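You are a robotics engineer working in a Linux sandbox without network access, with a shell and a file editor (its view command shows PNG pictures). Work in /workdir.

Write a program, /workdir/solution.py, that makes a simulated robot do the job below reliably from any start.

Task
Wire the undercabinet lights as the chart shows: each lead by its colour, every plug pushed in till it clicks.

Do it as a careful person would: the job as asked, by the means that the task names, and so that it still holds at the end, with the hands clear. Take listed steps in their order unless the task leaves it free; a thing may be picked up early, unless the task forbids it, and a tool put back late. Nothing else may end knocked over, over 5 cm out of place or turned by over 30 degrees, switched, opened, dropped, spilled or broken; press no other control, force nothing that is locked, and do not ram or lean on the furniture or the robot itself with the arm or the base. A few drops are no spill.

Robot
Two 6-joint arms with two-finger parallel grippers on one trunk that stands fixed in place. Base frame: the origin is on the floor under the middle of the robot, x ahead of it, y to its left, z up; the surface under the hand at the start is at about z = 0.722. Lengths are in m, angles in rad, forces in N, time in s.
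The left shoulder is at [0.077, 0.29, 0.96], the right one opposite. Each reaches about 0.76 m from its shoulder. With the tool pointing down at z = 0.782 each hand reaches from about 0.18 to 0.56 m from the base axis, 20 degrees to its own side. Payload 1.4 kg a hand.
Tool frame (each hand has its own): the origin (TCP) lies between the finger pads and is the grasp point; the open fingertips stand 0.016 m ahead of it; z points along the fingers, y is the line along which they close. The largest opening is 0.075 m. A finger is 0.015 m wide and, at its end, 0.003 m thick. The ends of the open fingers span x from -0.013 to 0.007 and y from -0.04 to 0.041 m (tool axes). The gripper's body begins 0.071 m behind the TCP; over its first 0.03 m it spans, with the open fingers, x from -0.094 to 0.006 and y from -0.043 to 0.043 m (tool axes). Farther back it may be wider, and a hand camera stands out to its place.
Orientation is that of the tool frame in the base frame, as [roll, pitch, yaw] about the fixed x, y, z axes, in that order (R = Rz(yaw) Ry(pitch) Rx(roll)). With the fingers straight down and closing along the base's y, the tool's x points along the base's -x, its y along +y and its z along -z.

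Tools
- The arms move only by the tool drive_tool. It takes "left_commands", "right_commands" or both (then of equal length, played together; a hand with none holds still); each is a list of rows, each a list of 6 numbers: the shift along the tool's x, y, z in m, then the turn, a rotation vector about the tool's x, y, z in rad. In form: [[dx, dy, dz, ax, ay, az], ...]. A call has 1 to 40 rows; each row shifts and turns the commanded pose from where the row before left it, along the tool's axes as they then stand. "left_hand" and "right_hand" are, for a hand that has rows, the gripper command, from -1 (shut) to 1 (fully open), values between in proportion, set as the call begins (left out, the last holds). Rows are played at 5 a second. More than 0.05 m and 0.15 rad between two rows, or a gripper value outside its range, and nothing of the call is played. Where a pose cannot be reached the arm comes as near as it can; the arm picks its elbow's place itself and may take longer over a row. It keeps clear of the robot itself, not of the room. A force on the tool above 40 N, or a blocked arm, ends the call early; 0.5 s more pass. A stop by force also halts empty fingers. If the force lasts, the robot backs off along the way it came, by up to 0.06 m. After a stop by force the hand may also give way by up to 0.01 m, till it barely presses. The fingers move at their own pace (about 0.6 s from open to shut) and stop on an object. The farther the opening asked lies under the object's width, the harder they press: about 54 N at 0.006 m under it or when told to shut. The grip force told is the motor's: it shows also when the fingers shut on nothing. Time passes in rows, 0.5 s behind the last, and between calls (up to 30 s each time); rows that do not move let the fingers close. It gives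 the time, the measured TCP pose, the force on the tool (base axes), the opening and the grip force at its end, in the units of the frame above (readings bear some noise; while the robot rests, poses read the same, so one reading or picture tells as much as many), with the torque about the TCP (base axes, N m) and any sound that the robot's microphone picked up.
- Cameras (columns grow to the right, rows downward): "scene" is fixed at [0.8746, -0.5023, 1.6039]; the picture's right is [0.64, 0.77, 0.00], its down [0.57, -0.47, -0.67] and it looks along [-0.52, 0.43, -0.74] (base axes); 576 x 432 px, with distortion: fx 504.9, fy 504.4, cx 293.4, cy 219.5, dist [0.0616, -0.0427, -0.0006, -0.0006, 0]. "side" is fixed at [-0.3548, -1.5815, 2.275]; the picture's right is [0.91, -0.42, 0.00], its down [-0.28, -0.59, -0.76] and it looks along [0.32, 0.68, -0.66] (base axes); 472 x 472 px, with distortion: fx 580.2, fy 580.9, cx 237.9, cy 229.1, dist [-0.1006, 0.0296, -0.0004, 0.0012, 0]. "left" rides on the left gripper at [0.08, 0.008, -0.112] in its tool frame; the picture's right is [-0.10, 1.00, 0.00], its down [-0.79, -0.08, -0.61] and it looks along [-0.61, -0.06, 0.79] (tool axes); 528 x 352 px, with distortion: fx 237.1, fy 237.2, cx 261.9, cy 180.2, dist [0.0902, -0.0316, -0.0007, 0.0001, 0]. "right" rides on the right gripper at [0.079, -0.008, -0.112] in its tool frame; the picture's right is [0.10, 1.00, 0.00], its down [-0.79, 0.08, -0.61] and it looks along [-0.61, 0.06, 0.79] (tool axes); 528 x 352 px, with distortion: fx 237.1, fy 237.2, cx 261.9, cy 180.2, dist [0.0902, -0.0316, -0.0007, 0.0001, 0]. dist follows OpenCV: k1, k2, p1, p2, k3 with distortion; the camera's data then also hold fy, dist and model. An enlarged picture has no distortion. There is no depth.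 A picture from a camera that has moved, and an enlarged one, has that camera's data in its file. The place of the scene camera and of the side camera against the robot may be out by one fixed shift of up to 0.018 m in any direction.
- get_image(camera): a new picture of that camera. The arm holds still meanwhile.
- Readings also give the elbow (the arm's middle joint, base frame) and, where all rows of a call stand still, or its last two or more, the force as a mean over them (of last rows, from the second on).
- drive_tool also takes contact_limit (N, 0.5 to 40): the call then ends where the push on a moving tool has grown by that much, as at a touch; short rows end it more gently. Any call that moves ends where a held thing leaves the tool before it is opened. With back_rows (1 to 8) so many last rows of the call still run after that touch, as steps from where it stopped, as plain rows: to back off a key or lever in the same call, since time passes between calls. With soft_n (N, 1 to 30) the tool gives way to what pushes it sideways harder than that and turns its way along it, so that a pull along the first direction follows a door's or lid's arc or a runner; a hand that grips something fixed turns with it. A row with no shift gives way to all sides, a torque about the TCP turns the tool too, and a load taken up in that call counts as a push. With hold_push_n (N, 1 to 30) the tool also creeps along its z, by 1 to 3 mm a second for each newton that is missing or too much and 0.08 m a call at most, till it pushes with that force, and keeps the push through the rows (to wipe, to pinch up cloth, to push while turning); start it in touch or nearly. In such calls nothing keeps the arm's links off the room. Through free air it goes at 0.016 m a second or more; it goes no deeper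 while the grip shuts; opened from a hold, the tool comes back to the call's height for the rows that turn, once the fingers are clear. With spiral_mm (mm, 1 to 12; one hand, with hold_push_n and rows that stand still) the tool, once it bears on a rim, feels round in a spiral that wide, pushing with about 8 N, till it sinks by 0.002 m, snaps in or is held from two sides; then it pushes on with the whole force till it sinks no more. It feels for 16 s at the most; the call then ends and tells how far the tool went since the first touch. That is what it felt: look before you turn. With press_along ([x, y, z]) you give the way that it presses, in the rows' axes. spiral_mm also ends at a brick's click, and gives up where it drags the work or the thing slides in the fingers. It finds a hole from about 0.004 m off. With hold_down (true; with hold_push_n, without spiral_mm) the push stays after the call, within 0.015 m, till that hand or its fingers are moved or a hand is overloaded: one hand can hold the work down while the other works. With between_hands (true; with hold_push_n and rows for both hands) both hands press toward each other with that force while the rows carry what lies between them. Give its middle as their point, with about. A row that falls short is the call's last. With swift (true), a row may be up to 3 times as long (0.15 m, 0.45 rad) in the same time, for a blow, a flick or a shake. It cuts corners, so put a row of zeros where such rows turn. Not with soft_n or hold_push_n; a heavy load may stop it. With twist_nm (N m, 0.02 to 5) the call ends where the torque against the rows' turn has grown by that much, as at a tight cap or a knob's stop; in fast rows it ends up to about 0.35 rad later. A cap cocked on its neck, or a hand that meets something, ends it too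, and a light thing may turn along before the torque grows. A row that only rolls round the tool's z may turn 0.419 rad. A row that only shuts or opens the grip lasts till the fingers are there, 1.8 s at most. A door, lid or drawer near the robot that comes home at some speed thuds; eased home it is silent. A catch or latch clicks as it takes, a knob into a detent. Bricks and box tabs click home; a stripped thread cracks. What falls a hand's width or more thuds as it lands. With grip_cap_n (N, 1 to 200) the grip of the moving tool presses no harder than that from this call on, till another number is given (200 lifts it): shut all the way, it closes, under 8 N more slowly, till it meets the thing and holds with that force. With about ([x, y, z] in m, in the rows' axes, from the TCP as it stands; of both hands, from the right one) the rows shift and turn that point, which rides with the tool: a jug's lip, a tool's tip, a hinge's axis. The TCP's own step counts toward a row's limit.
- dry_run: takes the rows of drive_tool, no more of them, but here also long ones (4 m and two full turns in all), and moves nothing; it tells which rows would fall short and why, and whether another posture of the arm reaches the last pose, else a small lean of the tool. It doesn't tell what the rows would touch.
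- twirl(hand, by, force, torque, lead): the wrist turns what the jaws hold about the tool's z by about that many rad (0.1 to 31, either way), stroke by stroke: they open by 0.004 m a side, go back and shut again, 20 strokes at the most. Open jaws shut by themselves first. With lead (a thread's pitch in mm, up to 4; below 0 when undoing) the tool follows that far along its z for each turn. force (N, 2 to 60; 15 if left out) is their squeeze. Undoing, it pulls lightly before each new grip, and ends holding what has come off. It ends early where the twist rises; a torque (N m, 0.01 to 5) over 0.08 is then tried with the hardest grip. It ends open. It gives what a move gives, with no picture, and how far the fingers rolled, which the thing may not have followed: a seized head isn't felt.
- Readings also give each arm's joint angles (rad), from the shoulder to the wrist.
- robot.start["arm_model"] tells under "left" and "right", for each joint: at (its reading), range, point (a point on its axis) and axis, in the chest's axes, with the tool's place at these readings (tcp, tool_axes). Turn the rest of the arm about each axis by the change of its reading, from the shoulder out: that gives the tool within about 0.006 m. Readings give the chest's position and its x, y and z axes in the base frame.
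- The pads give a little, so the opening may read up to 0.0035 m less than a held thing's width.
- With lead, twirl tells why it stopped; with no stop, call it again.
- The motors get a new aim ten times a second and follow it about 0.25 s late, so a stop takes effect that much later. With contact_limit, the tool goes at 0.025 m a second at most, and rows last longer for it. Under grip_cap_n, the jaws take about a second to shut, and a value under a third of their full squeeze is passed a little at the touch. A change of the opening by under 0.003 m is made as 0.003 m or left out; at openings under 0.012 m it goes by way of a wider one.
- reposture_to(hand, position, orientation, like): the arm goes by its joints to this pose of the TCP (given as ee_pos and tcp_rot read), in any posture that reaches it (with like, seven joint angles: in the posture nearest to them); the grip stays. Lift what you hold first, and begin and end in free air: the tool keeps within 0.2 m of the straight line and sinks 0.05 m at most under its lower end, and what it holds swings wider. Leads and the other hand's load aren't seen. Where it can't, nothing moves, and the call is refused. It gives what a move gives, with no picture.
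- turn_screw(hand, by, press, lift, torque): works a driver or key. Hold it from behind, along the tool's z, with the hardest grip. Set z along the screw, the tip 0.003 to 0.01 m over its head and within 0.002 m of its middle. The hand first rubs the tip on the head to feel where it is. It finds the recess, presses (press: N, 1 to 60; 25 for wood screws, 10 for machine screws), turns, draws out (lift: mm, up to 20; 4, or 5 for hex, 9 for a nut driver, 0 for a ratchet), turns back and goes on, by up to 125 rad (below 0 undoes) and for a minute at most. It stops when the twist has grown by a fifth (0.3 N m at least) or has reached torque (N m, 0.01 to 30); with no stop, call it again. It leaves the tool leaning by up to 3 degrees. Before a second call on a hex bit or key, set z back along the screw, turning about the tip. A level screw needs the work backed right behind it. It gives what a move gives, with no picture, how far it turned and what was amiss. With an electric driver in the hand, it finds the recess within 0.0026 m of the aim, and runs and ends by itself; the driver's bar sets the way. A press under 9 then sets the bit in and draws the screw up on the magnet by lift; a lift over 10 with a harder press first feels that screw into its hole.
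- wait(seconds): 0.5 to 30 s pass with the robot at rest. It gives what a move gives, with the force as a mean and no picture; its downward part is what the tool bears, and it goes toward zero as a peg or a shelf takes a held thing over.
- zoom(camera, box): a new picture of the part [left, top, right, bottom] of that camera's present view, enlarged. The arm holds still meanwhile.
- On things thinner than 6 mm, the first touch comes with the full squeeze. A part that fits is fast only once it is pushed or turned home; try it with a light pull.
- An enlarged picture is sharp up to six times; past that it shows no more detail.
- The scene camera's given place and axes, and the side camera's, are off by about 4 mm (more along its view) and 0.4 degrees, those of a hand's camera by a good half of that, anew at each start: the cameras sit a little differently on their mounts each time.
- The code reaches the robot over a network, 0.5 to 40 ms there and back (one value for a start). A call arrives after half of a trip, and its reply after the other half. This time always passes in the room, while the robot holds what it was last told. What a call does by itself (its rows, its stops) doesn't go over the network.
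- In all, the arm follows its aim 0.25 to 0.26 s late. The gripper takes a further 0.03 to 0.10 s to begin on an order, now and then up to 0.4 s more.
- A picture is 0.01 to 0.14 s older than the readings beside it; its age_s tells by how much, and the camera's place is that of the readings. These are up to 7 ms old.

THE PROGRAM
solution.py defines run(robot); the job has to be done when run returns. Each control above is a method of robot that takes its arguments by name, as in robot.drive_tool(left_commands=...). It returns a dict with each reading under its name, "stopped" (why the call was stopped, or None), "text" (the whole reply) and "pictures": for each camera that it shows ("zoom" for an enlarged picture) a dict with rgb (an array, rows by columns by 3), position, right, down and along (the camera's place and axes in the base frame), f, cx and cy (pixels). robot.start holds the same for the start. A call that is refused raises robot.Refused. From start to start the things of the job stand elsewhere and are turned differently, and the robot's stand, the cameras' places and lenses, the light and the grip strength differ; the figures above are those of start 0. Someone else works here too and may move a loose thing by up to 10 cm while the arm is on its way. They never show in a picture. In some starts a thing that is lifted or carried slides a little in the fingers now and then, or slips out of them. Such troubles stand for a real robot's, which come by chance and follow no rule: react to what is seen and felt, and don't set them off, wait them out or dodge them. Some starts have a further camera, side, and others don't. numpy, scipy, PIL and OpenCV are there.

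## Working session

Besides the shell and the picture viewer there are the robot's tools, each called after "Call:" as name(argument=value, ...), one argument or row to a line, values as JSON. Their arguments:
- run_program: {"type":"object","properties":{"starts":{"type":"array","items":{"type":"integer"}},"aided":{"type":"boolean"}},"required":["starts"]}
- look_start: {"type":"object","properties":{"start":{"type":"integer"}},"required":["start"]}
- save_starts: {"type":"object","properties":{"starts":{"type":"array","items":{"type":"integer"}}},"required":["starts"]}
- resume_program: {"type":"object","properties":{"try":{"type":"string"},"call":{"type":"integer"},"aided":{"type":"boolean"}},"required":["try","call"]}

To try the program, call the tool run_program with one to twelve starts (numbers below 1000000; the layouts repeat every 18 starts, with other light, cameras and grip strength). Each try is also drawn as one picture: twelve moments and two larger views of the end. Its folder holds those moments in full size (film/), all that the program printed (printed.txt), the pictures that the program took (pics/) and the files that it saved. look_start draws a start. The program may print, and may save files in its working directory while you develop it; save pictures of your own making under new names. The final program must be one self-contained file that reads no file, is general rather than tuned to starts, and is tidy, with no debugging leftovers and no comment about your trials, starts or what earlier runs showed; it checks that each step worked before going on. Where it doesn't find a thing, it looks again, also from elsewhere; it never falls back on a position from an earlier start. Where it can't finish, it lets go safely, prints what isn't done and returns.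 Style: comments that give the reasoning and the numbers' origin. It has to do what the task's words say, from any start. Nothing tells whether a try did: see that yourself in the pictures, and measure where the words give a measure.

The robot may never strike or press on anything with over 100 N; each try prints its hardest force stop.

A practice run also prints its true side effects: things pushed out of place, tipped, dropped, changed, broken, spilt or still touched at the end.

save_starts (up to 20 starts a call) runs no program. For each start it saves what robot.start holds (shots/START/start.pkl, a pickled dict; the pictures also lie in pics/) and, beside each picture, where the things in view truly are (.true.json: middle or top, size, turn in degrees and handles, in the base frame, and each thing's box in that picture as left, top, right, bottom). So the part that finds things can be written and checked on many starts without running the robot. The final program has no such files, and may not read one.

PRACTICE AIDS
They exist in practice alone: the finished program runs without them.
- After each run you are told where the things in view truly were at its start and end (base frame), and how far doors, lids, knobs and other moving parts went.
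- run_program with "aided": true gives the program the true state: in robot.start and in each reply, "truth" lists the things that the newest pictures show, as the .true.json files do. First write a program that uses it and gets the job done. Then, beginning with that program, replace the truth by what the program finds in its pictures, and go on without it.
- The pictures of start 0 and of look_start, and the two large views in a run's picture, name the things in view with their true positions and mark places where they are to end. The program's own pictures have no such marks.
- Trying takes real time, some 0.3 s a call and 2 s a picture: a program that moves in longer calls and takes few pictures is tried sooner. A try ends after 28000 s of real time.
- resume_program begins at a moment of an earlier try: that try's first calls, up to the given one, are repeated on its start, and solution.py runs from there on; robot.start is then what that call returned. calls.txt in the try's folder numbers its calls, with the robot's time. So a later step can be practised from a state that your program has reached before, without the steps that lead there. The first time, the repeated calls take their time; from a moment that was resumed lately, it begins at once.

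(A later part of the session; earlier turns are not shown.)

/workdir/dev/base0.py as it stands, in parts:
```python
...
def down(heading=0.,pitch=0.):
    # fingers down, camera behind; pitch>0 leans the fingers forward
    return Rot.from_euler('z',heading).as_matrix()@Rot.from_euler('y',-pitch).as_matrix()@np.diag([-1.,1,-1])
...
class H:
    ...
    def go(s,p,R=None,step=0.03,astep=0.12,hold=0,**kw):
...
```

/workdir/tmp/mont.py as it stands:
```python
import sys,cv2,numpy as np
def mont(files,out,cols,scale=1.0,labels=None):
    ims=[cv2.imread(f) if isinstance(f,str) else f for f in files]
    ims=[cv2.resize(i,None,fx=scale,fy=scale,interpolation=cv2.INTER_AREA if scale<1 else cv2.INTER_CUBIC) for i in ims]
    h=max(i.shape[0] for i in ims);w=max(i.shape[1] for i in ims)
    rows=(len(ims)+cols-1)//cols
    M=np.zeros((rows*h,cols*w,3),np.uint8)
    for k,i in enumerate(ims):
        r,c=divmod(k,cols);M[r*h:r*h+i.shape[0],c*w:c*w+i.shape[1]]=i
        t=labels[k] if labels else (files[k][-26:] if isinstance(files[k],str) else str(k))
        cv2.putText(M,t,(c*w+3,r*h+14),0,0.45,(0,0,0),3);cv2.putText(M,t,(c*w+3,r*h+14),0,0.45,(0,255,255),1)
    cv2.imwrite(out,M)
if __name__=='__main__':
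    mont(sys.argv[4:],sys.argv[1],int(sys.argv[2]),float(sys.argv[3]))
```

Call:
run_program(
  starts=[0],
  aided=true,
)

```text
start 0: the program ran to its end; ended at 25 s after 38 calls; force stops 0; side effects: none; picture: runs/002_start0/film.png
truly, at the start (base frame, m): red lead middle [0.502, 0.394, 0.725]; red plug middle [0.41, 0.488, 0.729], turned -126.0 degrees; red plug middle [0.385, 0.454, 0.729], turned -126.0 degrees; blue lead middle [0.363, 0.403, 0.73]; blue plug middle [0.234, 0.381, 0.729], turned -70.0 degrees; blue plug middle [0.248, 0.341, 0.729], turned -70.0 degrees; green lead middle [0.39, -0.284, 0.725]; green plug middle [0.258, -0.258, 0.729], turned -68.0 degrees; green plug middle [0.274, -0.297, 0.729], turned -68.0 degrees; yellow lead middle [0.353, -0.467, 0.725]; yellow plug middle [0.237, -0.405, 0.729], turned -109.0 degrees; yellow plug middle [0.223, -0.445, 0.729], turned -109.0 degrees
truly, at the end (base frame, m): red lead middle [0.502, 0.394, 0.725]; red plug middle [0.41, 0.488, 0.729], turned -126.0 degrees; red plug middle [0.385, 0.454, 0.729], turned -126.0 degrees; blue lead middle [0.363, 0.403, 0.73]; blue plug middle [0.234, 0.381, 0.729], turned -70.0 degrees; blue plug middle [0.248, 0.341, 0.729], turned -70.0 degrees; green lead middle [0.39, -0.284, 0.725]; green plug middle [0.258, -0.258, 0.729], turned -68.0 degrees; green plug middle [0.274, -0.297, 0.729], turned -68.0 degrees; yellow lead middle [0.353, -0.467, 0.725]; yellow plug middle [0.237, -0.405, 0.729], turned -109.0 degrees; yellow plug middle [0.223, -0.445, 0.729], turned -109.0 degrees
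eft t 6.8 cmd [0.36  0.04  0.765] err mm [-2.8  0.7 -0.2] deg [-0.09  0.29 -0.78] F [-5.2, 3.4, 0.3] w 0.075 None []
left t 8.2 cmd [0.26 0.   0.78] err mm [39.5 18.6 -9.3] deg [ 0.37 15.75 -0.46] F [3.7, -4.1, -1.8] w 0.075 None []
left t 9.0 cmd [0.26  0.001 0.78 ] err mm [40.3 18.3 -9. ] deg [ 0.34 15.41 -0.23] F [2.8, -4.1, -2.8] w 0.075 None []
left t 9.7 cmd [0.26  0.002 0.78 ] err mm [39.6 17.9 -8.9] deg [ 0.4  15.35 -0.32] F [3.2, -4.2, -2.7] w 0.075 None []
left t 10.4 cmd [0.26  0.003 0.78 ] err mm [39.2 17.4 -8.6] deg [ 0.35 15.41 -0.35] F [3.8, -4.4, -3.1] w 0.075 None []
left t 11.2 cmd [0.26  0.004 0.78 ] err mm [39.3 17.9 -8.5] deg [ 0.28 15.35 -0.2 ] F [2.7, -4.9, -1.1] w 0.075 None []
left t 11.9 cmd [0.26  0.005 0.78 ] err mm [39.2 18.2 -8.2] deg [ 0.28 15.35 -0.2 ] F [3.5, -4.1, -1.6] w 0.075 None []
left t 12.7 cmd [0.26  0.006 0.78 ] err mm [39.8 17.3 -8. ] deg [ 0.3  15.41  0.05] F [2.8, -5.2, -2.0] w 0.075 None []
left t 13.4 cmd [0.26  0.006 0.781] err mm [40.2 17.9 -8.8] deg [ 0.24 15.3   0.08] F [3.1, -5.4, -2.6] w 0.075 None []
left t 14.1 cmd [0.26  0.006 0.782] err mm [40.6 17.6 -9.1] deg [ 0.19 15.3   0.06] F [1.3, -2.3, -2.9] w 0.075 None []
left t 14.9 cmd [0.26  0.006 0.783] err mm [41.  17.  -8.7] deg [-0.02 15.07 -0.04] F [2.9, -4.1, -2.6] w 0.075 None []
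left t 15.6 cmd [0.26  0.006 0.784] err mm [41.2 16.7 -9.2] deg [-0.03 15.07  0.08] F [-0.2, 0.5, -3.0] w 0.075 None []
left t 16.3 cmd [0.26  0.006 0.785] err mm [41.7 16.  -9.7] deg [-0.09 15.01  0.05] F [-0.1, 0.0, -3.6] w 0.075 None []
left t 17.1 cmd [0.26  0.006 0.786] err mm [ 42.4  16.  -10.2] deg [-0.21 14.9   0.11] F [-0.3, -0.9, -4.5] w 0.075 None []
left t 17.8 cmd [0.26  0.006 0.784] err mm [42.  15.9 -8.4] deg [-0.2 14.9 -0. ] F [2.2, -3.0, -1.4] w 0.075 None []
left t 18.5 cmd [0.26  0.006 0.782] err mm [41.1 16.2 -6.8] deg [-0.09 15.01  0.05] F [-0.4, -1.6, 0.6] w 0.075 None []
left t 19.3 cmd [0.26  0.006 0.78 ] err mm [41.1 16.4 -5.7] deg [-0.08 15.01 -0.02] F [-0.6, -0.4, 3.4] w 0.075 None []
left t 20.0 cmd [0.26  0.006 0.778] err mm [40.6 16.5 -5.9] deg [-0.08 15.07 -0.02] F [-0.7, 0.2, 2.7] w 0.075 None []
left t 21.9 cmd [0.25 0.2  0.85] err mm [ 66.8  16.7 -11.9] deg [ 0.06 12.61  1.27] F [-3.9, 0.8, 1.2] w 0.075 None []
left t 23.7 cmd [0.24 0.36 0.77] err mm [38.1 13.8  0.8] deg [-0.53 15.29  1.22] F [-0.4, 0.5, 2.3] w 0.075 None []
left t 24.9 cmd [0.24 0.36 0.85] err mm [65.8 19.1 -8.5] deg [-0.11 13.24  0.22] F [1.1, 1.3, -2.8] w 0.0 None []
```

```bash
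cd /workdir; ls -R runs | head -60; head -60 runs/002_start0/printed.txt; head -c 1500 runs/002_start0/calls.txt
```

```text
runs:
002_start0

runs/002_start0:
calls.txt
film
film.png
log.pkl
pics
printed.txt
solution.py

runs/002_start0/film:
00_0s.png
01_0s.png
02_6s.png
03_6s.png
04_11s.png
05_11s.png
06_16s.png
07_16s.png
08_22s.png
09_22s.png
10_25s.png
11_25s.png

runs/002_start0/pics:
000_left.json
000_left.png
000_right.json
000_right.png
000_scene.json
000_scene.png
000_side.json
000_side.png
003_left.json
003_left.png
004_zoom.json
004_zoom.png
008_left.json
008_left.png
009_zoom.json
009_zoom.png
011_left.json
011_left.png
012_zoom.json
012_zoom.png
014_left.json
014_left.png
015_zoom.json
015_zoom.png
037_left.json
037_left.png
038_zoom.json
038_zoom.png
040_left.json
040_left.png
041_zoom.json
041_zoom.png
042_zoom.json
right t 2.1 cmd [ 0.25 -0.35  0.95] err mm [-2.4  1.4  0.8] deg [-0.45  0.8  -1.61] F [3.3, -0.8, 2.4] w 0.075 None []
time_s: 2.1
left_ee_pos: [0.3068, 0.1313, 0.9693]
left_tcp_rot: [-3.131, 0.004, 3.131]
left_contact_force: [-0.9, -0.1, -0.8]
left_wrist_torque: [0.0, 0.01, 0.01]
left_width: 0.075
left_gripper_force: 0.1
left_joint angles: [0.524, 0.237, 0.0, 1.6, 1.295, 1.564, 0.513]
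left_elbow: [0.1311, 0.2589, 1.217]
right_ee_pos: [0.2476, -0.3486, 0.9508]
right_tcp_rot: [3.139, -0.012, 3.122]
right_contact_force: [3.3, -0.8, 2.4]
right_wrist_torque: [-0.03, 0.03, -0.11]
right_width: 0.075
right_gripper_force: 0.1
right_joint angles: [-0.211, -0.115, 0.0, 2.053, 1.216, 1.571, -0.192]
right_elbow: [0.05, -0.298, 1.222]
right joints allow a turn about the tool's z of: [2.443, -1.92]
chest position: [0.0002, 0.0, 0.9601]
chest axes: [[1.0, 0.0, 0.0], [0.0, 1.0, 0.0], [0.0, 0.0, 1.0]]
left t 3.5 cmd [0.3  0.1  0.87] err mm [-4.3  1.4  3.4] deg [ 0.1   1.03 -0.72] F [0.4, 0.8, 2.1] w 0.075 None []
taken
2.05 times; it has an f, cx and cy of its own
left t 4.3 cmd [0.3  0.1  0.87] err mm [-1.2 -0.6  1.5] deg [-0.2   0.29 -0.38] F [-1.7, 1.9, 2.5] w 0.075 None []
left t 5.6 cmd [0.36 0.1  0.8 ] err mm [-3.2 -0.8  1.2] deg [0.03 0.46 0.61] F [-4.7, 1.9, 1.0] w 0.075 None []
left t 6.8 cmd [0.36  0.04  0.765] err mm [-2.8  0.7 -0.2] deg [-0.09  0.29 -0.78] F [-5.2, 3.4, 0.3] w 0.075 None []
left t 8.2 cmd [0.26 0.   0.78] err mm [39.5 18.6 -9.3] deg [ 0.37 15.75 -0.46] F [3.7, -4.1, -1.8] w 0.075 None []
left t 9.0 cmd [0.26  0.001 0.78 ] err mm [40.3 18.3 -9. ] deg [ 0.34 15.41 -0.23] F [2.8, -4.1, -2.8] w 0.075 None []
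left t 9.7 cmd [0.26  0.002 0.78 ] err mm [39.6 17.9 -8.9] deg [ 0.4  15.35 -0.32] F [3.2, -4.2, -2.7] w 0.075 None []
left t 10.4 cmd [0.26  0.003 0.78 ] err mm [39.2 17.4 -8.6] deg [ 0.35 15.41 -0.35] F [3.8, -4.4, -3.1] w 0.075 None []
left t 11.2 cmd [0.26  0.004 0.78 ] err mm [39.3 17.9 -8.5] deg [ 0.28 15.35 -0.2 ] F [2.7, -4.9, -1.1] w 0.075 None []
left t 11.9 cmd [0.26  0.005 0.78 ] err mm [39.2 18.2 -8.2] deg [ 0.28 15.35 -0.2 ] F [3.5, -4.1, -1.6] w 0.075 None []
left t 12.7 cmd [0.26  0.006 0.78 ] err mm [39.8 17.3 -8. ] deg [ 0.3  15.41  0.05] F [2.8, -5.2, -2.0] w 0.075 None []
left t 13.4 cmd [0.26  0.006 0.781] err mm [40.2 17.9 -8.8] deg [ 0.24 15.3   0.08] F [3.1, -5.4, -2.6] w 0.075 None []
left t 14.1 cmd [0.26  0.006 0.782] err mm [40.6 17.6 -9.1] deg [ 0.19 15.3   0.06] F [1.3, -2.3, -2.9] w 0.075 None []
left t 14.9 cmd [0.26  0.006 0.783] err mm [41.  17.  -8.7] deg [-0.02 15.07 -0.04] F [2.9, -4.1, -2.6] w 0.075 None []
left t 15.6 cmd [0.26  0.006 0.784] err mm [41.2 16.7 -9.2] deg [-0.03 15.07  0.08] F [-0.2, 0.5, -3.0] w 0.075 None []
left t 16.3 cmd [0.26  0.006 0.785] err mm [41.7 16.  -9.7] deg [-0.09 15.01  0.05] F [-0.1, 0.0, -3.6] w 0.075 None []
left t 17.1 cmd [0.26  0.006 0.786] err mm [ 42.4  16.  -10.2] deg [-0.21 14.9   0.11] F [-0.3, -0.9, -4.5] w 0.075 None []
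left t 17.8 cmd [0.26  0.006 0.784] err mm [42.  15.9 -8.4] deg [-0.2 14.9 -0. ] F [2.2, -3.0, -1.4] w 0.075 None []
left t 18.5 cmd [0.26  0.006 0.782] err mm [41.1 16.2 -6.8] deg [-0.09 15.01  0.05] F [-0.4, -1.6, 0.6] w 0.075 None []
left t 19.3 cmd [0.26  0.006 0.78 ] err mm [41.1 16.4 -5.7] deg [-0.08 15.01 -0.02] F [-0.6, -0.4, 3.4] w 0.075 None []
left t 20.0 cmd [0.26  0.006 0.778] err mm [40.6 16.5 -5.9] deg [-0.08 15.07 -0.02] F [-0.7, 0.2, 2.7] w 0.075 None []
left t 21.9 cmd [0.25 0.2  0.85] err mm [ 66.8  16.7 -11.9] deg [ 0.06 12.61  1.27] F [-3.9, 0.8, 1.2] w 0.075 None []
left t 23.7 cmd [0.24 0.36 0.77] err mm [38.1 13.8  0.8] deg [-0.53 15.29  1.22] F [-0.4, 0.5, 2.3] w 0.075 None []
left t 24.9 cmd [0.24 0.36 0.85] err mm [65.8 19.1 -8.5] deg [-0.11 13.24  0.22] F [1.1, 1.3, -2.8] w 0.0 None []
1 2.1 s drive_tool
2 3.5 s drive_tool
3 3.5 s get_image
4 3.5 s zoom
5 4.3 s drive_tool
6 5.6 s drive_tool
7 5.6 s get_image
8 5.7 s zoom
9 6.8 s drive_tool
10 6.8 s get_image
11 6.9 s zoom
12 8.2 s drive_tool
13 8.2 s get_image
14 8.2 s zoom
15 9.0 s drive_tool
16 9.7 s drive_tool
17 10.4 s drive_tool
18 11.2 s drive_tool
19 11.9 s drive_tool
20 12.7 s drive_tool
21 13.4 s drive_tool
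22 14.1 s drive_tool
23 14.9 s drive_tool
24 15.6 s drive_tool
25 16.3 s drive_tool
26 17.1 s drive_tool
27 17.8 s drive_tool
28 18.5 s drive_tool
29 19.3 s drive_tool
30 20.0 s drive_tool
31 21.9 s drive_tool
32 23.7 s drive_tool
33 23.7 s get_image
34 23.7 s zoom
35 24.9 s drive_tool
36 24.9 s get_image
37 24.9 s zoom
38 24.9 s zoom
```

View /workdir/runs/002_start0/film.png

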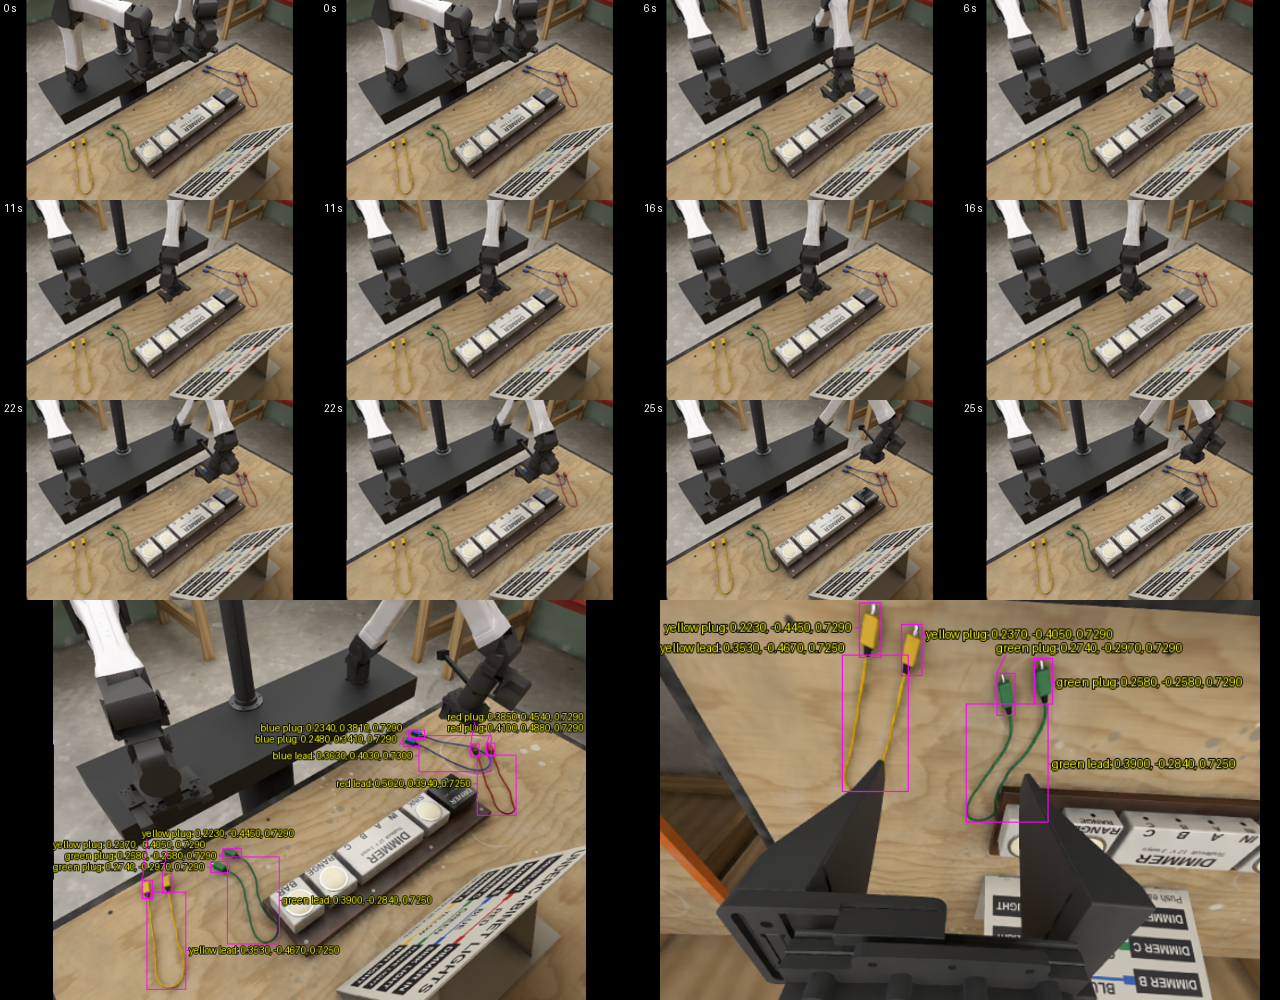

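```bash
cd /workdir; P=runs/002_start0/pics; python3 -c "
import cv2,glob
for f in sorted(glob.glob('$P/*.png')): print(f,cv2.imread(f).shape)
"; cat $P/012_zoom.json; python3 tmp/mont.py tmp/m1.png 2 1 $P/003_left.png $P/004_zoom.png $P/008_left.png $P/009_zoom.png $P/011_left.png $P/012_zoom.png;  python3 tmp/mont.py tmp/m2.png 2 1 $P/014_left.png $P/015_zoom.png $P/037_left.png $P/038_zoom.png $P/040_left.png $P/041_zoom.png
```

```text
runs/002_start0/pics/000_left.png (352, 528, 3)
runs/002_start0/pics/000_right.png (352, 528, 3)
runs/002_start0/pics/000_scene.png (432, 576, 3)
runs/002_start0/pics/000_side.png (472, 472, 3)
runs/002_start0/pics/003_left.png (352, 528, 3)
runs/002_start0/pics/004_zoom.png (354, 528, 3)
runs/002_start0/pics/008_left.png (352, 528, 3)
runs/002_start0/pics/009_zoom.png (354, 528, 3)
runs/002_start0/pics/011_left.png (352, 528, 3)
runs/002_start0/pics/012_zoom.png (354, 528, 3)
runs/002_start0/pics/014_left.png (352, 528, 3)
runs/002_start0/pics/015_zoom.png (354, 528, 3)
runs/002_start0/pics/037_left.png (352, 528, 3)
runs/002_start0/pics/038_zoom.png (354, 528, 3)
runs/002_start0/pics/040_left.png (352, 528, 3)
runs/002_start0/pics/041_zoom.png (435, 576, 3)
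runs/002_start0/pics/042_zoom.png (472, 472, 3)
{"position": [0.2786, 0.0499, 0.8773], "right": [0.1098, 0.994, -0.001], "down": [0.7885, -0.0866, 0.6088], "along": [0.6051, -0.0677, -0.7933], "f": 954.6, "cx": 255.6, "cy": 201.6, "age_s": 0.077}
```

View /workdir/tmp/m1.png

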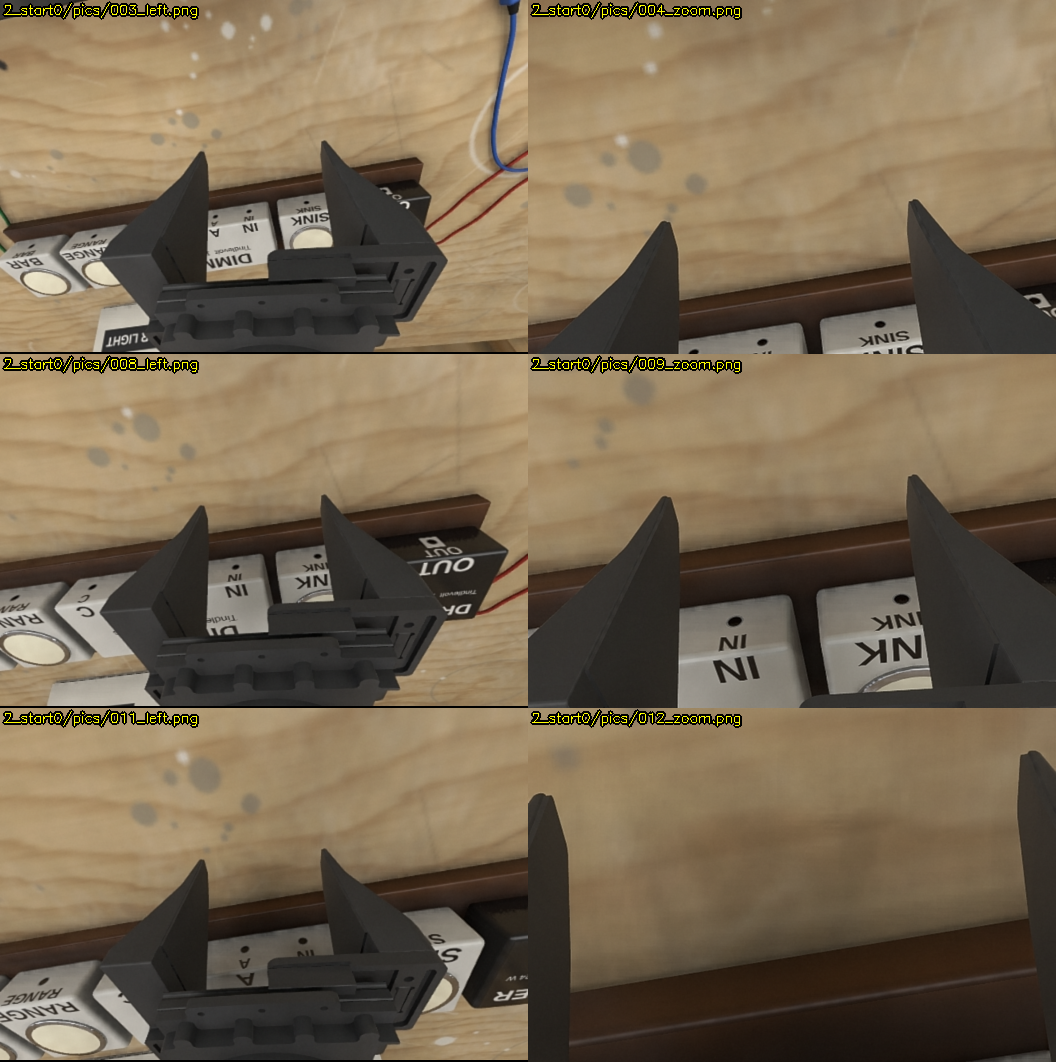

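View /workdir/tmp/m2.png

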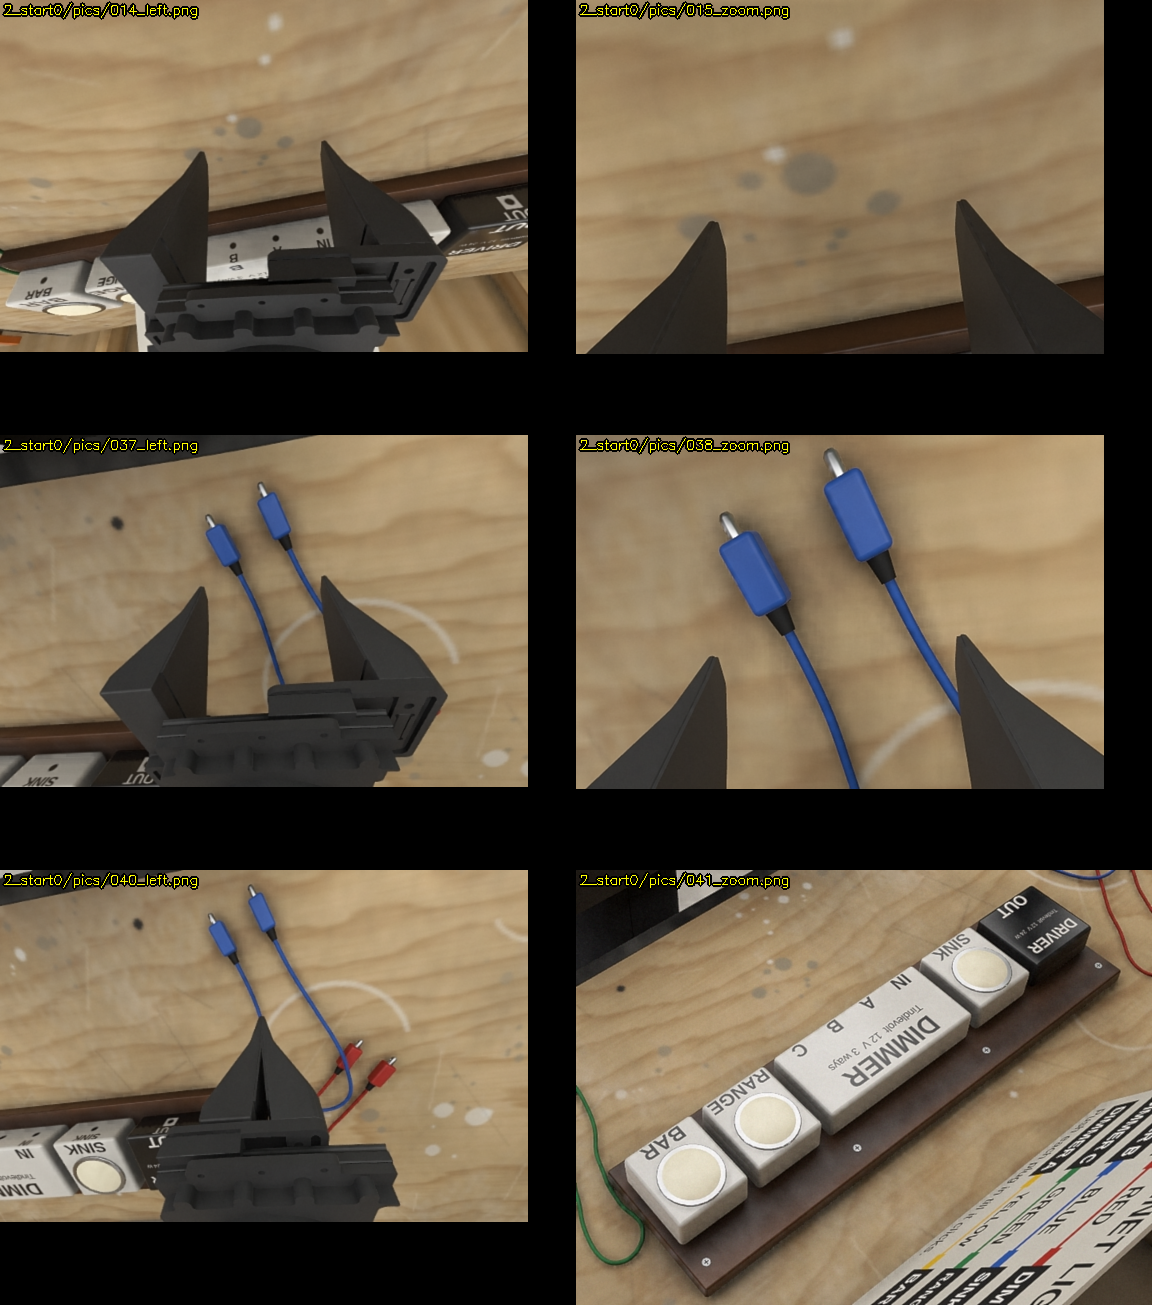

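```bash
cd /workdir; python3 -c "
import pickle
l=pickle.load(open('runs/002_start0/log.pkl','rb'))
print(l['c'].keys()); print(l['c'].get('truth')); print(l['cz'].keys()); print(l['ez'].get('truth'))
"
cat dev/base0.py > solution.py; cat >> solution.py <<'E'
def dry(robot,h,p,R):
    rv=Rot.from_matrix(h.cR.T@R).as_rotvec()
    rows=[[float(x) for x in list(h.cR.T@(np.array(p)-h.cp))+list(rv)]]
    o=robot.dry_run(**{h.side+'_commands':rows})
    print('DRY',p,np.round(np.degrees(math.atan2(-R[1,0],-R[0,0]))),'|',o['text'].replace('\n',' / '))
    return o
def run(robot):
    log=[]
    L=H(robot,'left');R=H(robot,'right')
    def snap(h,zoom=None):
        o=robot.get_image(camera=h.side); log.append((h.side,h.o,o['pictures'][h.side]))
        if zoom:
            o=robot.zoom(camera=h.side,box=zoom); log.append((h.side,h.o,o['pictures']['zoom']))
    o=R.go([0.3,-0.40,0.90],down(0))
    o=L.go([0.33,0.25,0.85],down(0),grip=-0.63)
    for p,hd in [([0.22,0.38,0.732],0),([0.22,0.38,0.732],0.6),([0.22,0.38,0.732],-0.6),([0.19,0.3,0.732],0),([0.22,0.2,0.732],0),([0.22,0.05,0.732],0),([0.25,0.05,0.732],1.0),([0.25,0.2,0.732],1.4),([0.25,0.2,0.732],-2.0),([0.25,0.35,0.732],2.0),([0.25,0.35,0.732],-1.7),([0.5,-0.1,0.75],0),([0.55,0.0,0.75],0),([0.55,0.6,0.732],0),([0.6,0.5,0.732],0),([0.3,0.5,0.732],2.7),([0.3,0.5,0.732],3.1)]:
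        o=dry(robot,L,p,down(hd))
    print(o.keys())
    for y in [0.22,0.12,0.02,-0.08]:
        L.go([0.48,y,0.82],down(0),hold=2); snap(L,[132,20,396,196])
    for y in [-0.076,0.017,0.14,0.22]:
        L.go([0.375,y,0.765],down(0),hold=2); snap(L,[198,150,330,238])
    L.go([0.42,0.15,0.85],down(0.7),hold=2); snap(L)
    L.go([0.45,0.10,0.85],down(-1.2),hold=2); snap(L)
    L.go([0.45,0.10,0.87],down(0,-0.4),hold=2); snap(L)
    L.go([0.45,0.10,0.85],down(0,0.3),hold=2); snap(L)
    L.go([0.3,0.40,0.9],down(0))
    R.go([0.3,-0.40,0.90],down(0),grip=-0.63)
    for y in [-0.24,-0.14,-0.04,0.06]:
        R.go([0.48,y,0.82],down(0),hold=2); snap(R,[132,20,396,196])
    for y in [0.017,-0.076,-0.155,-0.25]:
        R.go([0.375,y,0.765],down(0),hold=2); snap(R,[198,150,330,238])
    R.go([0.42,-0.15,0.85],down(-0.7),hold=2); snap(R)
    R.go([0.45,-0.10,0.85],down(1.2),hold=2); snap(R)
    R.go([0.45,-0.10,0.87],down(0,-0.4),hold=2); snap(R)
    R.go([0.45,-0.10,0.85],down(0,0.3),hold=2); snap(R)
    R.go([0.3,-0.40,0.90],down(0))
    o=robot.zoom(camera='scene',box=[220,180,480,390]); log.append(('scene',None,o['pictures']['zoom']))
    pickle.dump(log,open('log.pkl','wb'))
E
```

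```text
dict_keys(['stopped', 'text', 'taken', 'truth', 'pictures'])
[{'name': 'red lead', 'centre': [0.502, 0.394, 0.725], 'corners': [[0.571, 0.326, 0.724], [0.587, 0.349, 0.724], [0.427, 0.475, 0.729], [0.403, 0.441, 0.729]], 'top_z': 0.729}, {'name': 'red plug', 'centre': [0.41, 0.488, 0.729], 'size': [0.014, 0.014, 0.048], 'yaw': -126.0, 'tilt': 90, 'foot_top_z': [0.722, 0.736]}, {'name': 'red plug', 'centre': [0.385, 0.454, 0.729], 'size': [0.014, 0.014, 0.048], 'yaw': -126.0, 'tilt': 90, 'foot_top_z': [0.722, 0.736]}, {'name': 'blue lead', 'centre': [0.363, 0.403, 0.73], 'corners': [[0.269, 0.349, 0.729], [0.449, 0.405, 0.729], [0.436, 0.45, 0.736], [0.254, 0.388, 0.729]], 'top_z': 0.738}, {'name': 'blue plug', 'centre': [0.234, 0.381, 0.729], 'size': [0.014, 0.014, 0.048], 'yaw': -70.0, 'tilt': 90, 'foot_top_z': [0.722, 0.736]}, {'name': 'blue plug', 'centre': [0.248, 0.341, 0.729], 'size': [0.014, 0.014, 0.048], 'yaw': -70.0, 'tilt': 90, 'foot_top_z': [0.722, 0.736]}, {'name': 'green lead', 'centre': [0.39, -0.284, 0.725], 'corners': [[0.481, -0.321, 0.724], [0.484, -0.293, 0.724], [0.278, -0.25, 0.729], [0.294, -0.289, 0.729]], 'top_z': 0.729}, {'name': 'green plug', 'centre': [0.258, -0.258, 0.729], 'size': [0.014, 0.014, 0.048], 'yaw': -68.0, 'tilt': 90, 'foot_top_z': [0.722, 0.736]}, {'name': 'green plug', 'centre': [0.274, -0.297, 0.729], 'size': [0.014, 0.014, 0.048], 'yaw': -68.0, 'tilt': 90, 'foot_top_z': [0.722, 0.736]}, {'name': 'yellow lead', 'centre': [0.353, -0.467, 0.725], 'corners': [[0.434, -0.511, 0.724], [0.444, -0.481, 0.724], [0.257, -0.412, 0.729], [0.244, -0.452, 0.729]], 'top_z': 0.729}, {'name': 'yellow plug', 'centre': [0.237, -0.405, 0.729], 'size': [0.014, 0.014, 0.048], 'yaw': -109.0, 'tilt': 90, 'foot_top_z': [0.722, 0.736]}, {'name':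 'yellow plug', 'centre': [0.223, -0.445, 0.729], 'size': [0.014, 0.014, 0.048], 'yaw': -109.0, 'tilt': 90, 'foot_top_z': [0.722, 0.736]}, {'name': 'wiring chart', 'centre': [0.743, -0.064, 0.855], 'size': [0.42, 0.193, 0.265], 'yaw': -91.0, 'tilt': 0, 'foot_top_z': [0.722, 0.987]}]
dict_keys(['stopped', 'text', '4.03 times; it has an f, cx and cy of its own', 'truth', 'pictures'])
[{'name': 'red lead', 'centre': [0.502, 0.394, 0.725], 'corners': [[0.571, 0.326, 0.724], [0.587, 0.349, 0.724], [0.427, 0.475, 0.729], [0.403, 0.441, 0.729]], 'top_z': 0.729}, {'name': 'red plug', 'centre': [0.41, 0.488, 0.729], 'size': [0.014, 0.014, 0.048], 'yaw': -126.0, 'tilt': 90, 'foot_top_z': [0.722, 0.736]}, {'name': 'red plug', 'centre': [0.385, 0.454, 0.729], 'size': [0.014, 0.014, 0.048], 'yaw': -126.0, 'tilt': 90, 'foot_top_z': [0.722, 0.736]}, {'name': 'blue lead', 'centre': [0.363, 0.403, 0.73], 'corners': [[0.269, 0.349, 0.729], [0.449, 0.405, 0.729], [0.436, 0.45, 0.736], [0.254, 0.388, 0.729]], 'top_z': 0.738}, {'name': 'blue plug', 'centre': [0.234, 0.381, 0.729], 'size': [0.014, 0.014, 0.048], 'yaw': -70.0, 'tilt': 90, 'foot_top_z': [0.722, 0.736]}, {'name': 'blue plug', 'centre': [0.248, 0.341, 0.729], 'size': [0.014, 0.014, 0.048], 'yaw': -70.0, 'tilt': 90, 'foot_top_z': [0.722, 0.736]}, {'name': 'green lead', 'centre': [0.39, -0.284, 0.725], 'corners': [[0.481, -0.321, 0.724], [0.484, -0.293, 0.724], [0.278, -0.25, 0.729], [0.294, -0.289, 0.729]], 'top_z': 0.729}, {'name': 'green plug', 'centre': [0.258, -0.258, 0.729], 'size': [0.014, 0.014, 0.048], 'yaw': -68.0, 'tilt': 90, 'foot_top_z': [0.722, 0.736]}, {'name': 'green plug', 'centre': [0.274, -0.297, 0.729], 'size': [0.014, 0.014, 0.048], 'yaw': -68.0, 'tilt': 90, 'foot_top_z': [0.722, 0.736]}, {'name': 'yellow lead',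 'centre': [0.353, -0.467, 0.725], 'corners': [[0.434, -0.511, 0.724], [0.444, -0.481, 0.724], [0.257, -0.412, 0.729], [0.244, -0.452, 0.729]], 'top_z': 0.729}, {'name': 'yellow plug', 'centre': [0.237, -0.405, 0.729], 'size': [0.014, 0.014, 0.048], 'yaw': -109.0, 'tilt': 90, 'foot_top_z': [0.722, 0.736]}, {'name': 'yellow plug', 'centre': [0.223, -0.445, 0.729], 'size': [0.014, 0.014, 0.048], 'yaw': -109.0, 'tilt': 90, 'foot_top_z': [0.722, 0.736]}]
```

Call:
run_program(
  starts=[0],
  aided=true,
)

```text
start 0: the program ran to its end; ended at 61 s after 87 calls; force stops 0; side effects: none; picture: runs/003_start0/film.png
truly, at the start (base frame, m): red lead middle [0.502, 0.394, 0.725]; red plug middle [0.41, 0.488, 0.729], turned -126.0 degrees; red plug middle [0.385, 0.454, 0.729], turned -126.0 degrees; blue lead middle [0.363, 0.403, 0.73]; blue plug middle [0.234, 0.381, 0.729], turned -70.0 degrees; blue plug middle [0.248, 0.341, 0.729], turned -70.0 degrees; green lead middle [0.39, -0.284, 0.725]; green plug middle [0.258, -0.258, 0.729], turned -68.0 degrees; green plug middle [0.274, -0.297, 0.729], turned -68.0 degrees; yellow lead middle [0.353, -0.467, 0.725]; yellow plug middle [0.237, -0.405, 0.729], turned -109.0 degrees; yellow plug middle [0.223, -0.445, 0.729], turned -109.0 degrees
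truly, at the end (base frame, m): red lead middle [0.502, 0.394, 0.725]; red plug middle [0.41, 0.488, 0.729], turned -126.0 degrees; red plug middle [0.385, 0.454, 0.729], turned -126.0 degrees; blue lead middle [0.363, 0.403, 0.73]; blue plug middle [0.234, 0.381, 0.729], turned -70.0 degrees; blue plug middle [0.248, 0.341, 0.729], turned -70.0 degrees; green lead middle [0.39, -0.284, 0.725]; green plug middle [0.258, -0.258, 0.729], turned -68.0 degrees; green plug middle [0.274, -0.297, 0.729], turned -68.0 degrees; yellow lead middle [0.353, -0.467, 0.725]; yellow plug middle [0.237, -0.405, 0.729], turned -109.0 degrees; yellow plug middle [0.223, -0.445, 0.729], turned -109.0 degrees
0138 None []
left t 18.2 cmd [0.375 0.22  0.765] err mm [ -5.6 124.1  -1.2] deg [0.02 0.4  0.61] F [-1.7, 0.1, -0.5] w 0.0138 None []
left t 20.4 cmd [0.42 0.15 0.85] err mm [ -2.2 125.3  -2.3] deg [-0.14  0.03 -0.48] F [-0.3, 0.4, -2.4] w 0.0138 None []
left t 24.6 cmd [0.45 0.1  0.85] err mm [ -4.4 122.8  -2.8] deg [-0.12  0.3   0.54] F [7.6, -1.0, -0.8] w 0.0138 None []
left t 26.7 cmd [0.45 0.1  0.87] err mm [  8.2 122.3 -12.1] deg [ -4.84 -10.98 -25.21] F [-11.1, 2.0, -1.1] w 0.0138 None []
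left t 28.9 cmd [0.45 0.1  0.85] err mm [ -3.3 122.3 -10. ] deg [ -4.64  -6.71 -24.08] F [5.6, -1.7, -1.7] w 0.0138 None []
left t 31.9 cmd [0.3 0.4 0.9] err mm [136.2 160.6 -45.3] deg [ -4.27  -8.9  -23.32] F [-7.2, -4.1, -0.1] w 0.0138 None []
right t 33.0 cmd [ 0.3 -0.4  0.9] err mm [-0.7  0.2  0.4] deg [-0.32  0.4  -0.49] F [-0.5, 0.0, 1.2] w 0.0141 None []
right t 35.7 cmd [ 0.48 -0.24  0.82] err mm [1.4 0.2 1.6] deg [ 0.21 -0.51  0.61] F [-6.1, -0.5, 0.9] w 0.0141 None []
right t 37.5 cmd [ 0.48 -0.14  0.82] err mm [0.4 1.8 0.9] deg [ 0.49 -0.28  0.61] F [-9.6, -2.9, 0.0] w 0.0141 None []
right t 39.0 cmd [ 0.48 -0.04  0.82] err mm [-1.4 -7.1 -4.7] deg [0.49 0.23 0.72] F [3.0, 1.7, -2.5] w 0.0141 None []
right t 39.8 cmd [0.48 0.06 0.82] err mm [   1.8 -102.9    0.9] deg [ 1.13 -1.08  0.5 ] F [-1.3, -0.1, 1.6] w 0.0141 None []
right t 41.9 cmd [0.375 0.017 0.765] err mm [  -7.  -107.4   -3.9] deg [-0.21  1.32  0.49] F [0.9, 1.2, -2.8] w 0.0141 None []
right t 43.7 cmd [ 0.375 -0.076  0.765] err mm [  -4.7 -104.    -0.7] deg [ 0.09  0.69 -0.61] F [5.5, 1.8, -3.4] w 0.0141 None []
right t 45.3 cmd [ 0.375 -0.155  0.765] err mm [  -5.3 -104.    -2. ] deg [-0.03  0.69 -0.61] F [4.9, 1.4, -3.2] w 0.0141 None []
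right t 47.1 cmd [ 0.375 -0.25   0.765] err mm [  -1.1 -105.5    0. ] deg [-0.32 -0.17 -0.49] F [-4.8, 1.2, 3.1] w 0.0141 None []
right t 49.3 cmd [ 0.42 -0.15  0.85] err mm [  -3.1 -105.    -2.2] deg [ 0.05 -0.26  0.6 ] F [0.4, -1.1, -3.2] w 0.0141 None []
right t 53.4 cmd [ 0.45 -0.1   0.85] err mm [  -2.1 -104.6   -0.9] deg [ 0.3  -0.34 -0.77] F [-5.6, -1.8, -0.6] w 0.0141 None []
right t 55.6 cmd [ 0.45 -0.1   0.87] err mm [  -2.7 -107.4   -9.6] deg [ 4.83 -8.29 25.81] F [-10.2, -1.3, 0.0] w 0.0141 None []
right t 57.8 cmd [ 0.45 -0.1   0.85] err mm [  -3.8 -105.   -11.6] deg [ 4.38 -7.04 24.85] F [5.1, 0.7, -0.9] w 0.0141 None []
right t 60.7 cmd [ 0.3 -0.4  0.9] err mm [ 139.1 -144.2  -47. ] deg [ 4.51 -9.32 23.74] F [-6.1, 4.2, 0.1] w 0.0141 None []
```

```bash
cd /workdir; head -22 runs/003_start0/printed.txt | cut -c1-420
```

```text
right t 2.7 cmd [ 0.3 -0.4  0.9] err mm [-2.9  1.3  0.9] deg [-0.26  0.57 -0.61] F [-4.4, 1.2, 0.2] w 0.075 None []
left t 4.5 cmd [0.33 0.25 0.85] err mm [-2.2 -1.5  1.5] deg [0.09 0.4  0.61] F [-1.2, 0.0, 2.1] w 0.0138 None []
DRY [0.22, 0.38, 0.732] -0.0 | left hand would fall short: row 1 (row 1: the arm would meet the robot's body; short by 0.039 m and 0.0 rad; no clear posture reaches the last pose from here; it does with the tool turned by [-0.367, 0.367, 0.0] rad about the base axes)
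DRY [0.22, 0.38, 0.732] 34.0 | left hand would fall short: row 1 (row 1: the arm would meet the robot's body; short by 0.039 m and 0.105 rad; no clear posture reaches the last pose from here; it does with the tool turned by [0.052, 0.262, 0.0] rad about the base axes)
DRY [0.22, 0.38, 0.732] -34.0 | left hand would fall short: row 1 (row 1: the arm would meet the robot's body; short by 0.039 m and 0.105 rad; no clear posture reaches the last pose from here; it does with the tool turned by [-0.209, 0.14, 0.0] rad about the base axes)
DRY [0.19, 0.3, 0.732] -0.0 | left hand would fall short: row 1 (row 1: the arm would meet the robot's body; short by 0.035 m and 0.0 rad; no clear posture reaches the last pose from here; it does with the tool turned by [0.0, 0.524, 0.0] rad about the base axes)
DRY [0.22, 0.2, 0.732] -0.0 | left hand would fall short: row 1 (row 1: the arm would meet the robot's body; short by 0.031 m and 0.0 rad; no clear posture reaches the last pose from here; it does with the tool turned by [-0.367, 0.367, 0.0] rad about the base axes)
DRY [0.22, 0.05, 0.732] -0.0 | left hand would fall short: row 1 (row 1: the arm would meet the robot's body; short by 0.049 m and 0.0 rad; no clear posture reaches the last pose from here; it does with the tool turned by [-0.367, 0.367, 0.0] rad about the base axes)
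DRY [0.25, 0.05, 0.732] 57.0 | every row is in reach
DRY [0.25, 0.2, 0.732] 80.0 | every row is in reach
DRY [0.25, 0.2, 0.732] -115.0 | every row is in reach
DRY [0.25, 0.35, 0.732] 115.0 | every row is in reach
DRY [0.25, 0.35, 0.732] -97.0 | every row is in reach
DRY [0.5, -0.1, 0.75] -0.0 | left hand would fall short: row 1 (row 1: the arm can't take that pose from this posture; short by 0.111 m and 0.0 rad; no clear posture reaches the last pose from here; it does with the tool turned by [-0.367, -0.367, 0.0] rad about the base axes)
DRY [0.55, 0.0, 0.75] -0.0 | left hand would fall short: row 1 (row 1: the arm can't take that pose from this posture; short by 0.091 m and 0.0 rad; no clear posture reaches the last pose from here; it does with the tool turned by [0.0, -0.524, 0.0] rad about the base axes)
DRY [0.55, 0.6, 0.732] -0.0 | left hand would fall short: row 1 (row 1: the arm can't take that pose from this posture; short by 0.094 m and 0.0 rad; no clear posture reaches the last pose from here; it does with the tool turned by [0.367, -0.367, 0.0] rad about the base axes)
DRY [0.6, 0.5, 0.732] -0.0 | left hand would fall short: row 1 (row 1: the arm can't take that pose from this posture; short by 0.1 m and 0.0 rad; no clear posture reaches the last pose from here; it does with the tool turned by [0.367, -0.367, 0.0] rad about the base axes)
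DRY [0.3, 0.5, 0.732] 155.0 | every row is in reach
DRY [0.3, 0.5, 0.732] 178.0 | left hand would fall short: row 1 (row 1: joint 6 at its end (1 is at the shoulder); short by 0.025 m and 0.279 rad; no clear posture reaches the last pose from here; it does with the tool turned by [-0.384, -0.349, 0.0] rad about the base axes)
dict_keys(['stopped', 'text', 'left hand would fall short', 'truth', 'pictures'])
left t 7.0 cmd [0.48 0.22 0.82] err mm [ 1.9 -0.8  1. ] deg [-0.09 -0.4   0.09] F [-8.1, 1.7, 0.8] w 0.0138 None []
left t 8.8 cmd [0.48 0.12 0.82] err mm [ 1.4 -1.6  1.1] deg [-0.32 -0.29 -0.38] F [-10.5, 3.1, -0.2] w 0.0138 None []
```

```bash
cd /workdir; python3 -c "
import pickle,sys,cv2
sys.path.insert(0,'tmp');from mont import mont
l=pickle.load(open('runs/003_start0/log.pkl','rb'))
print(len(l))
idx=[0,2,3,8,9,16,20,22,24,25,28,29]
mont([l[i][2]['rgb'][...,::-1] for i in idx],'tmp/m1.png',3,1.0,[str(i) for i in idx])
"
```

```text
41
```

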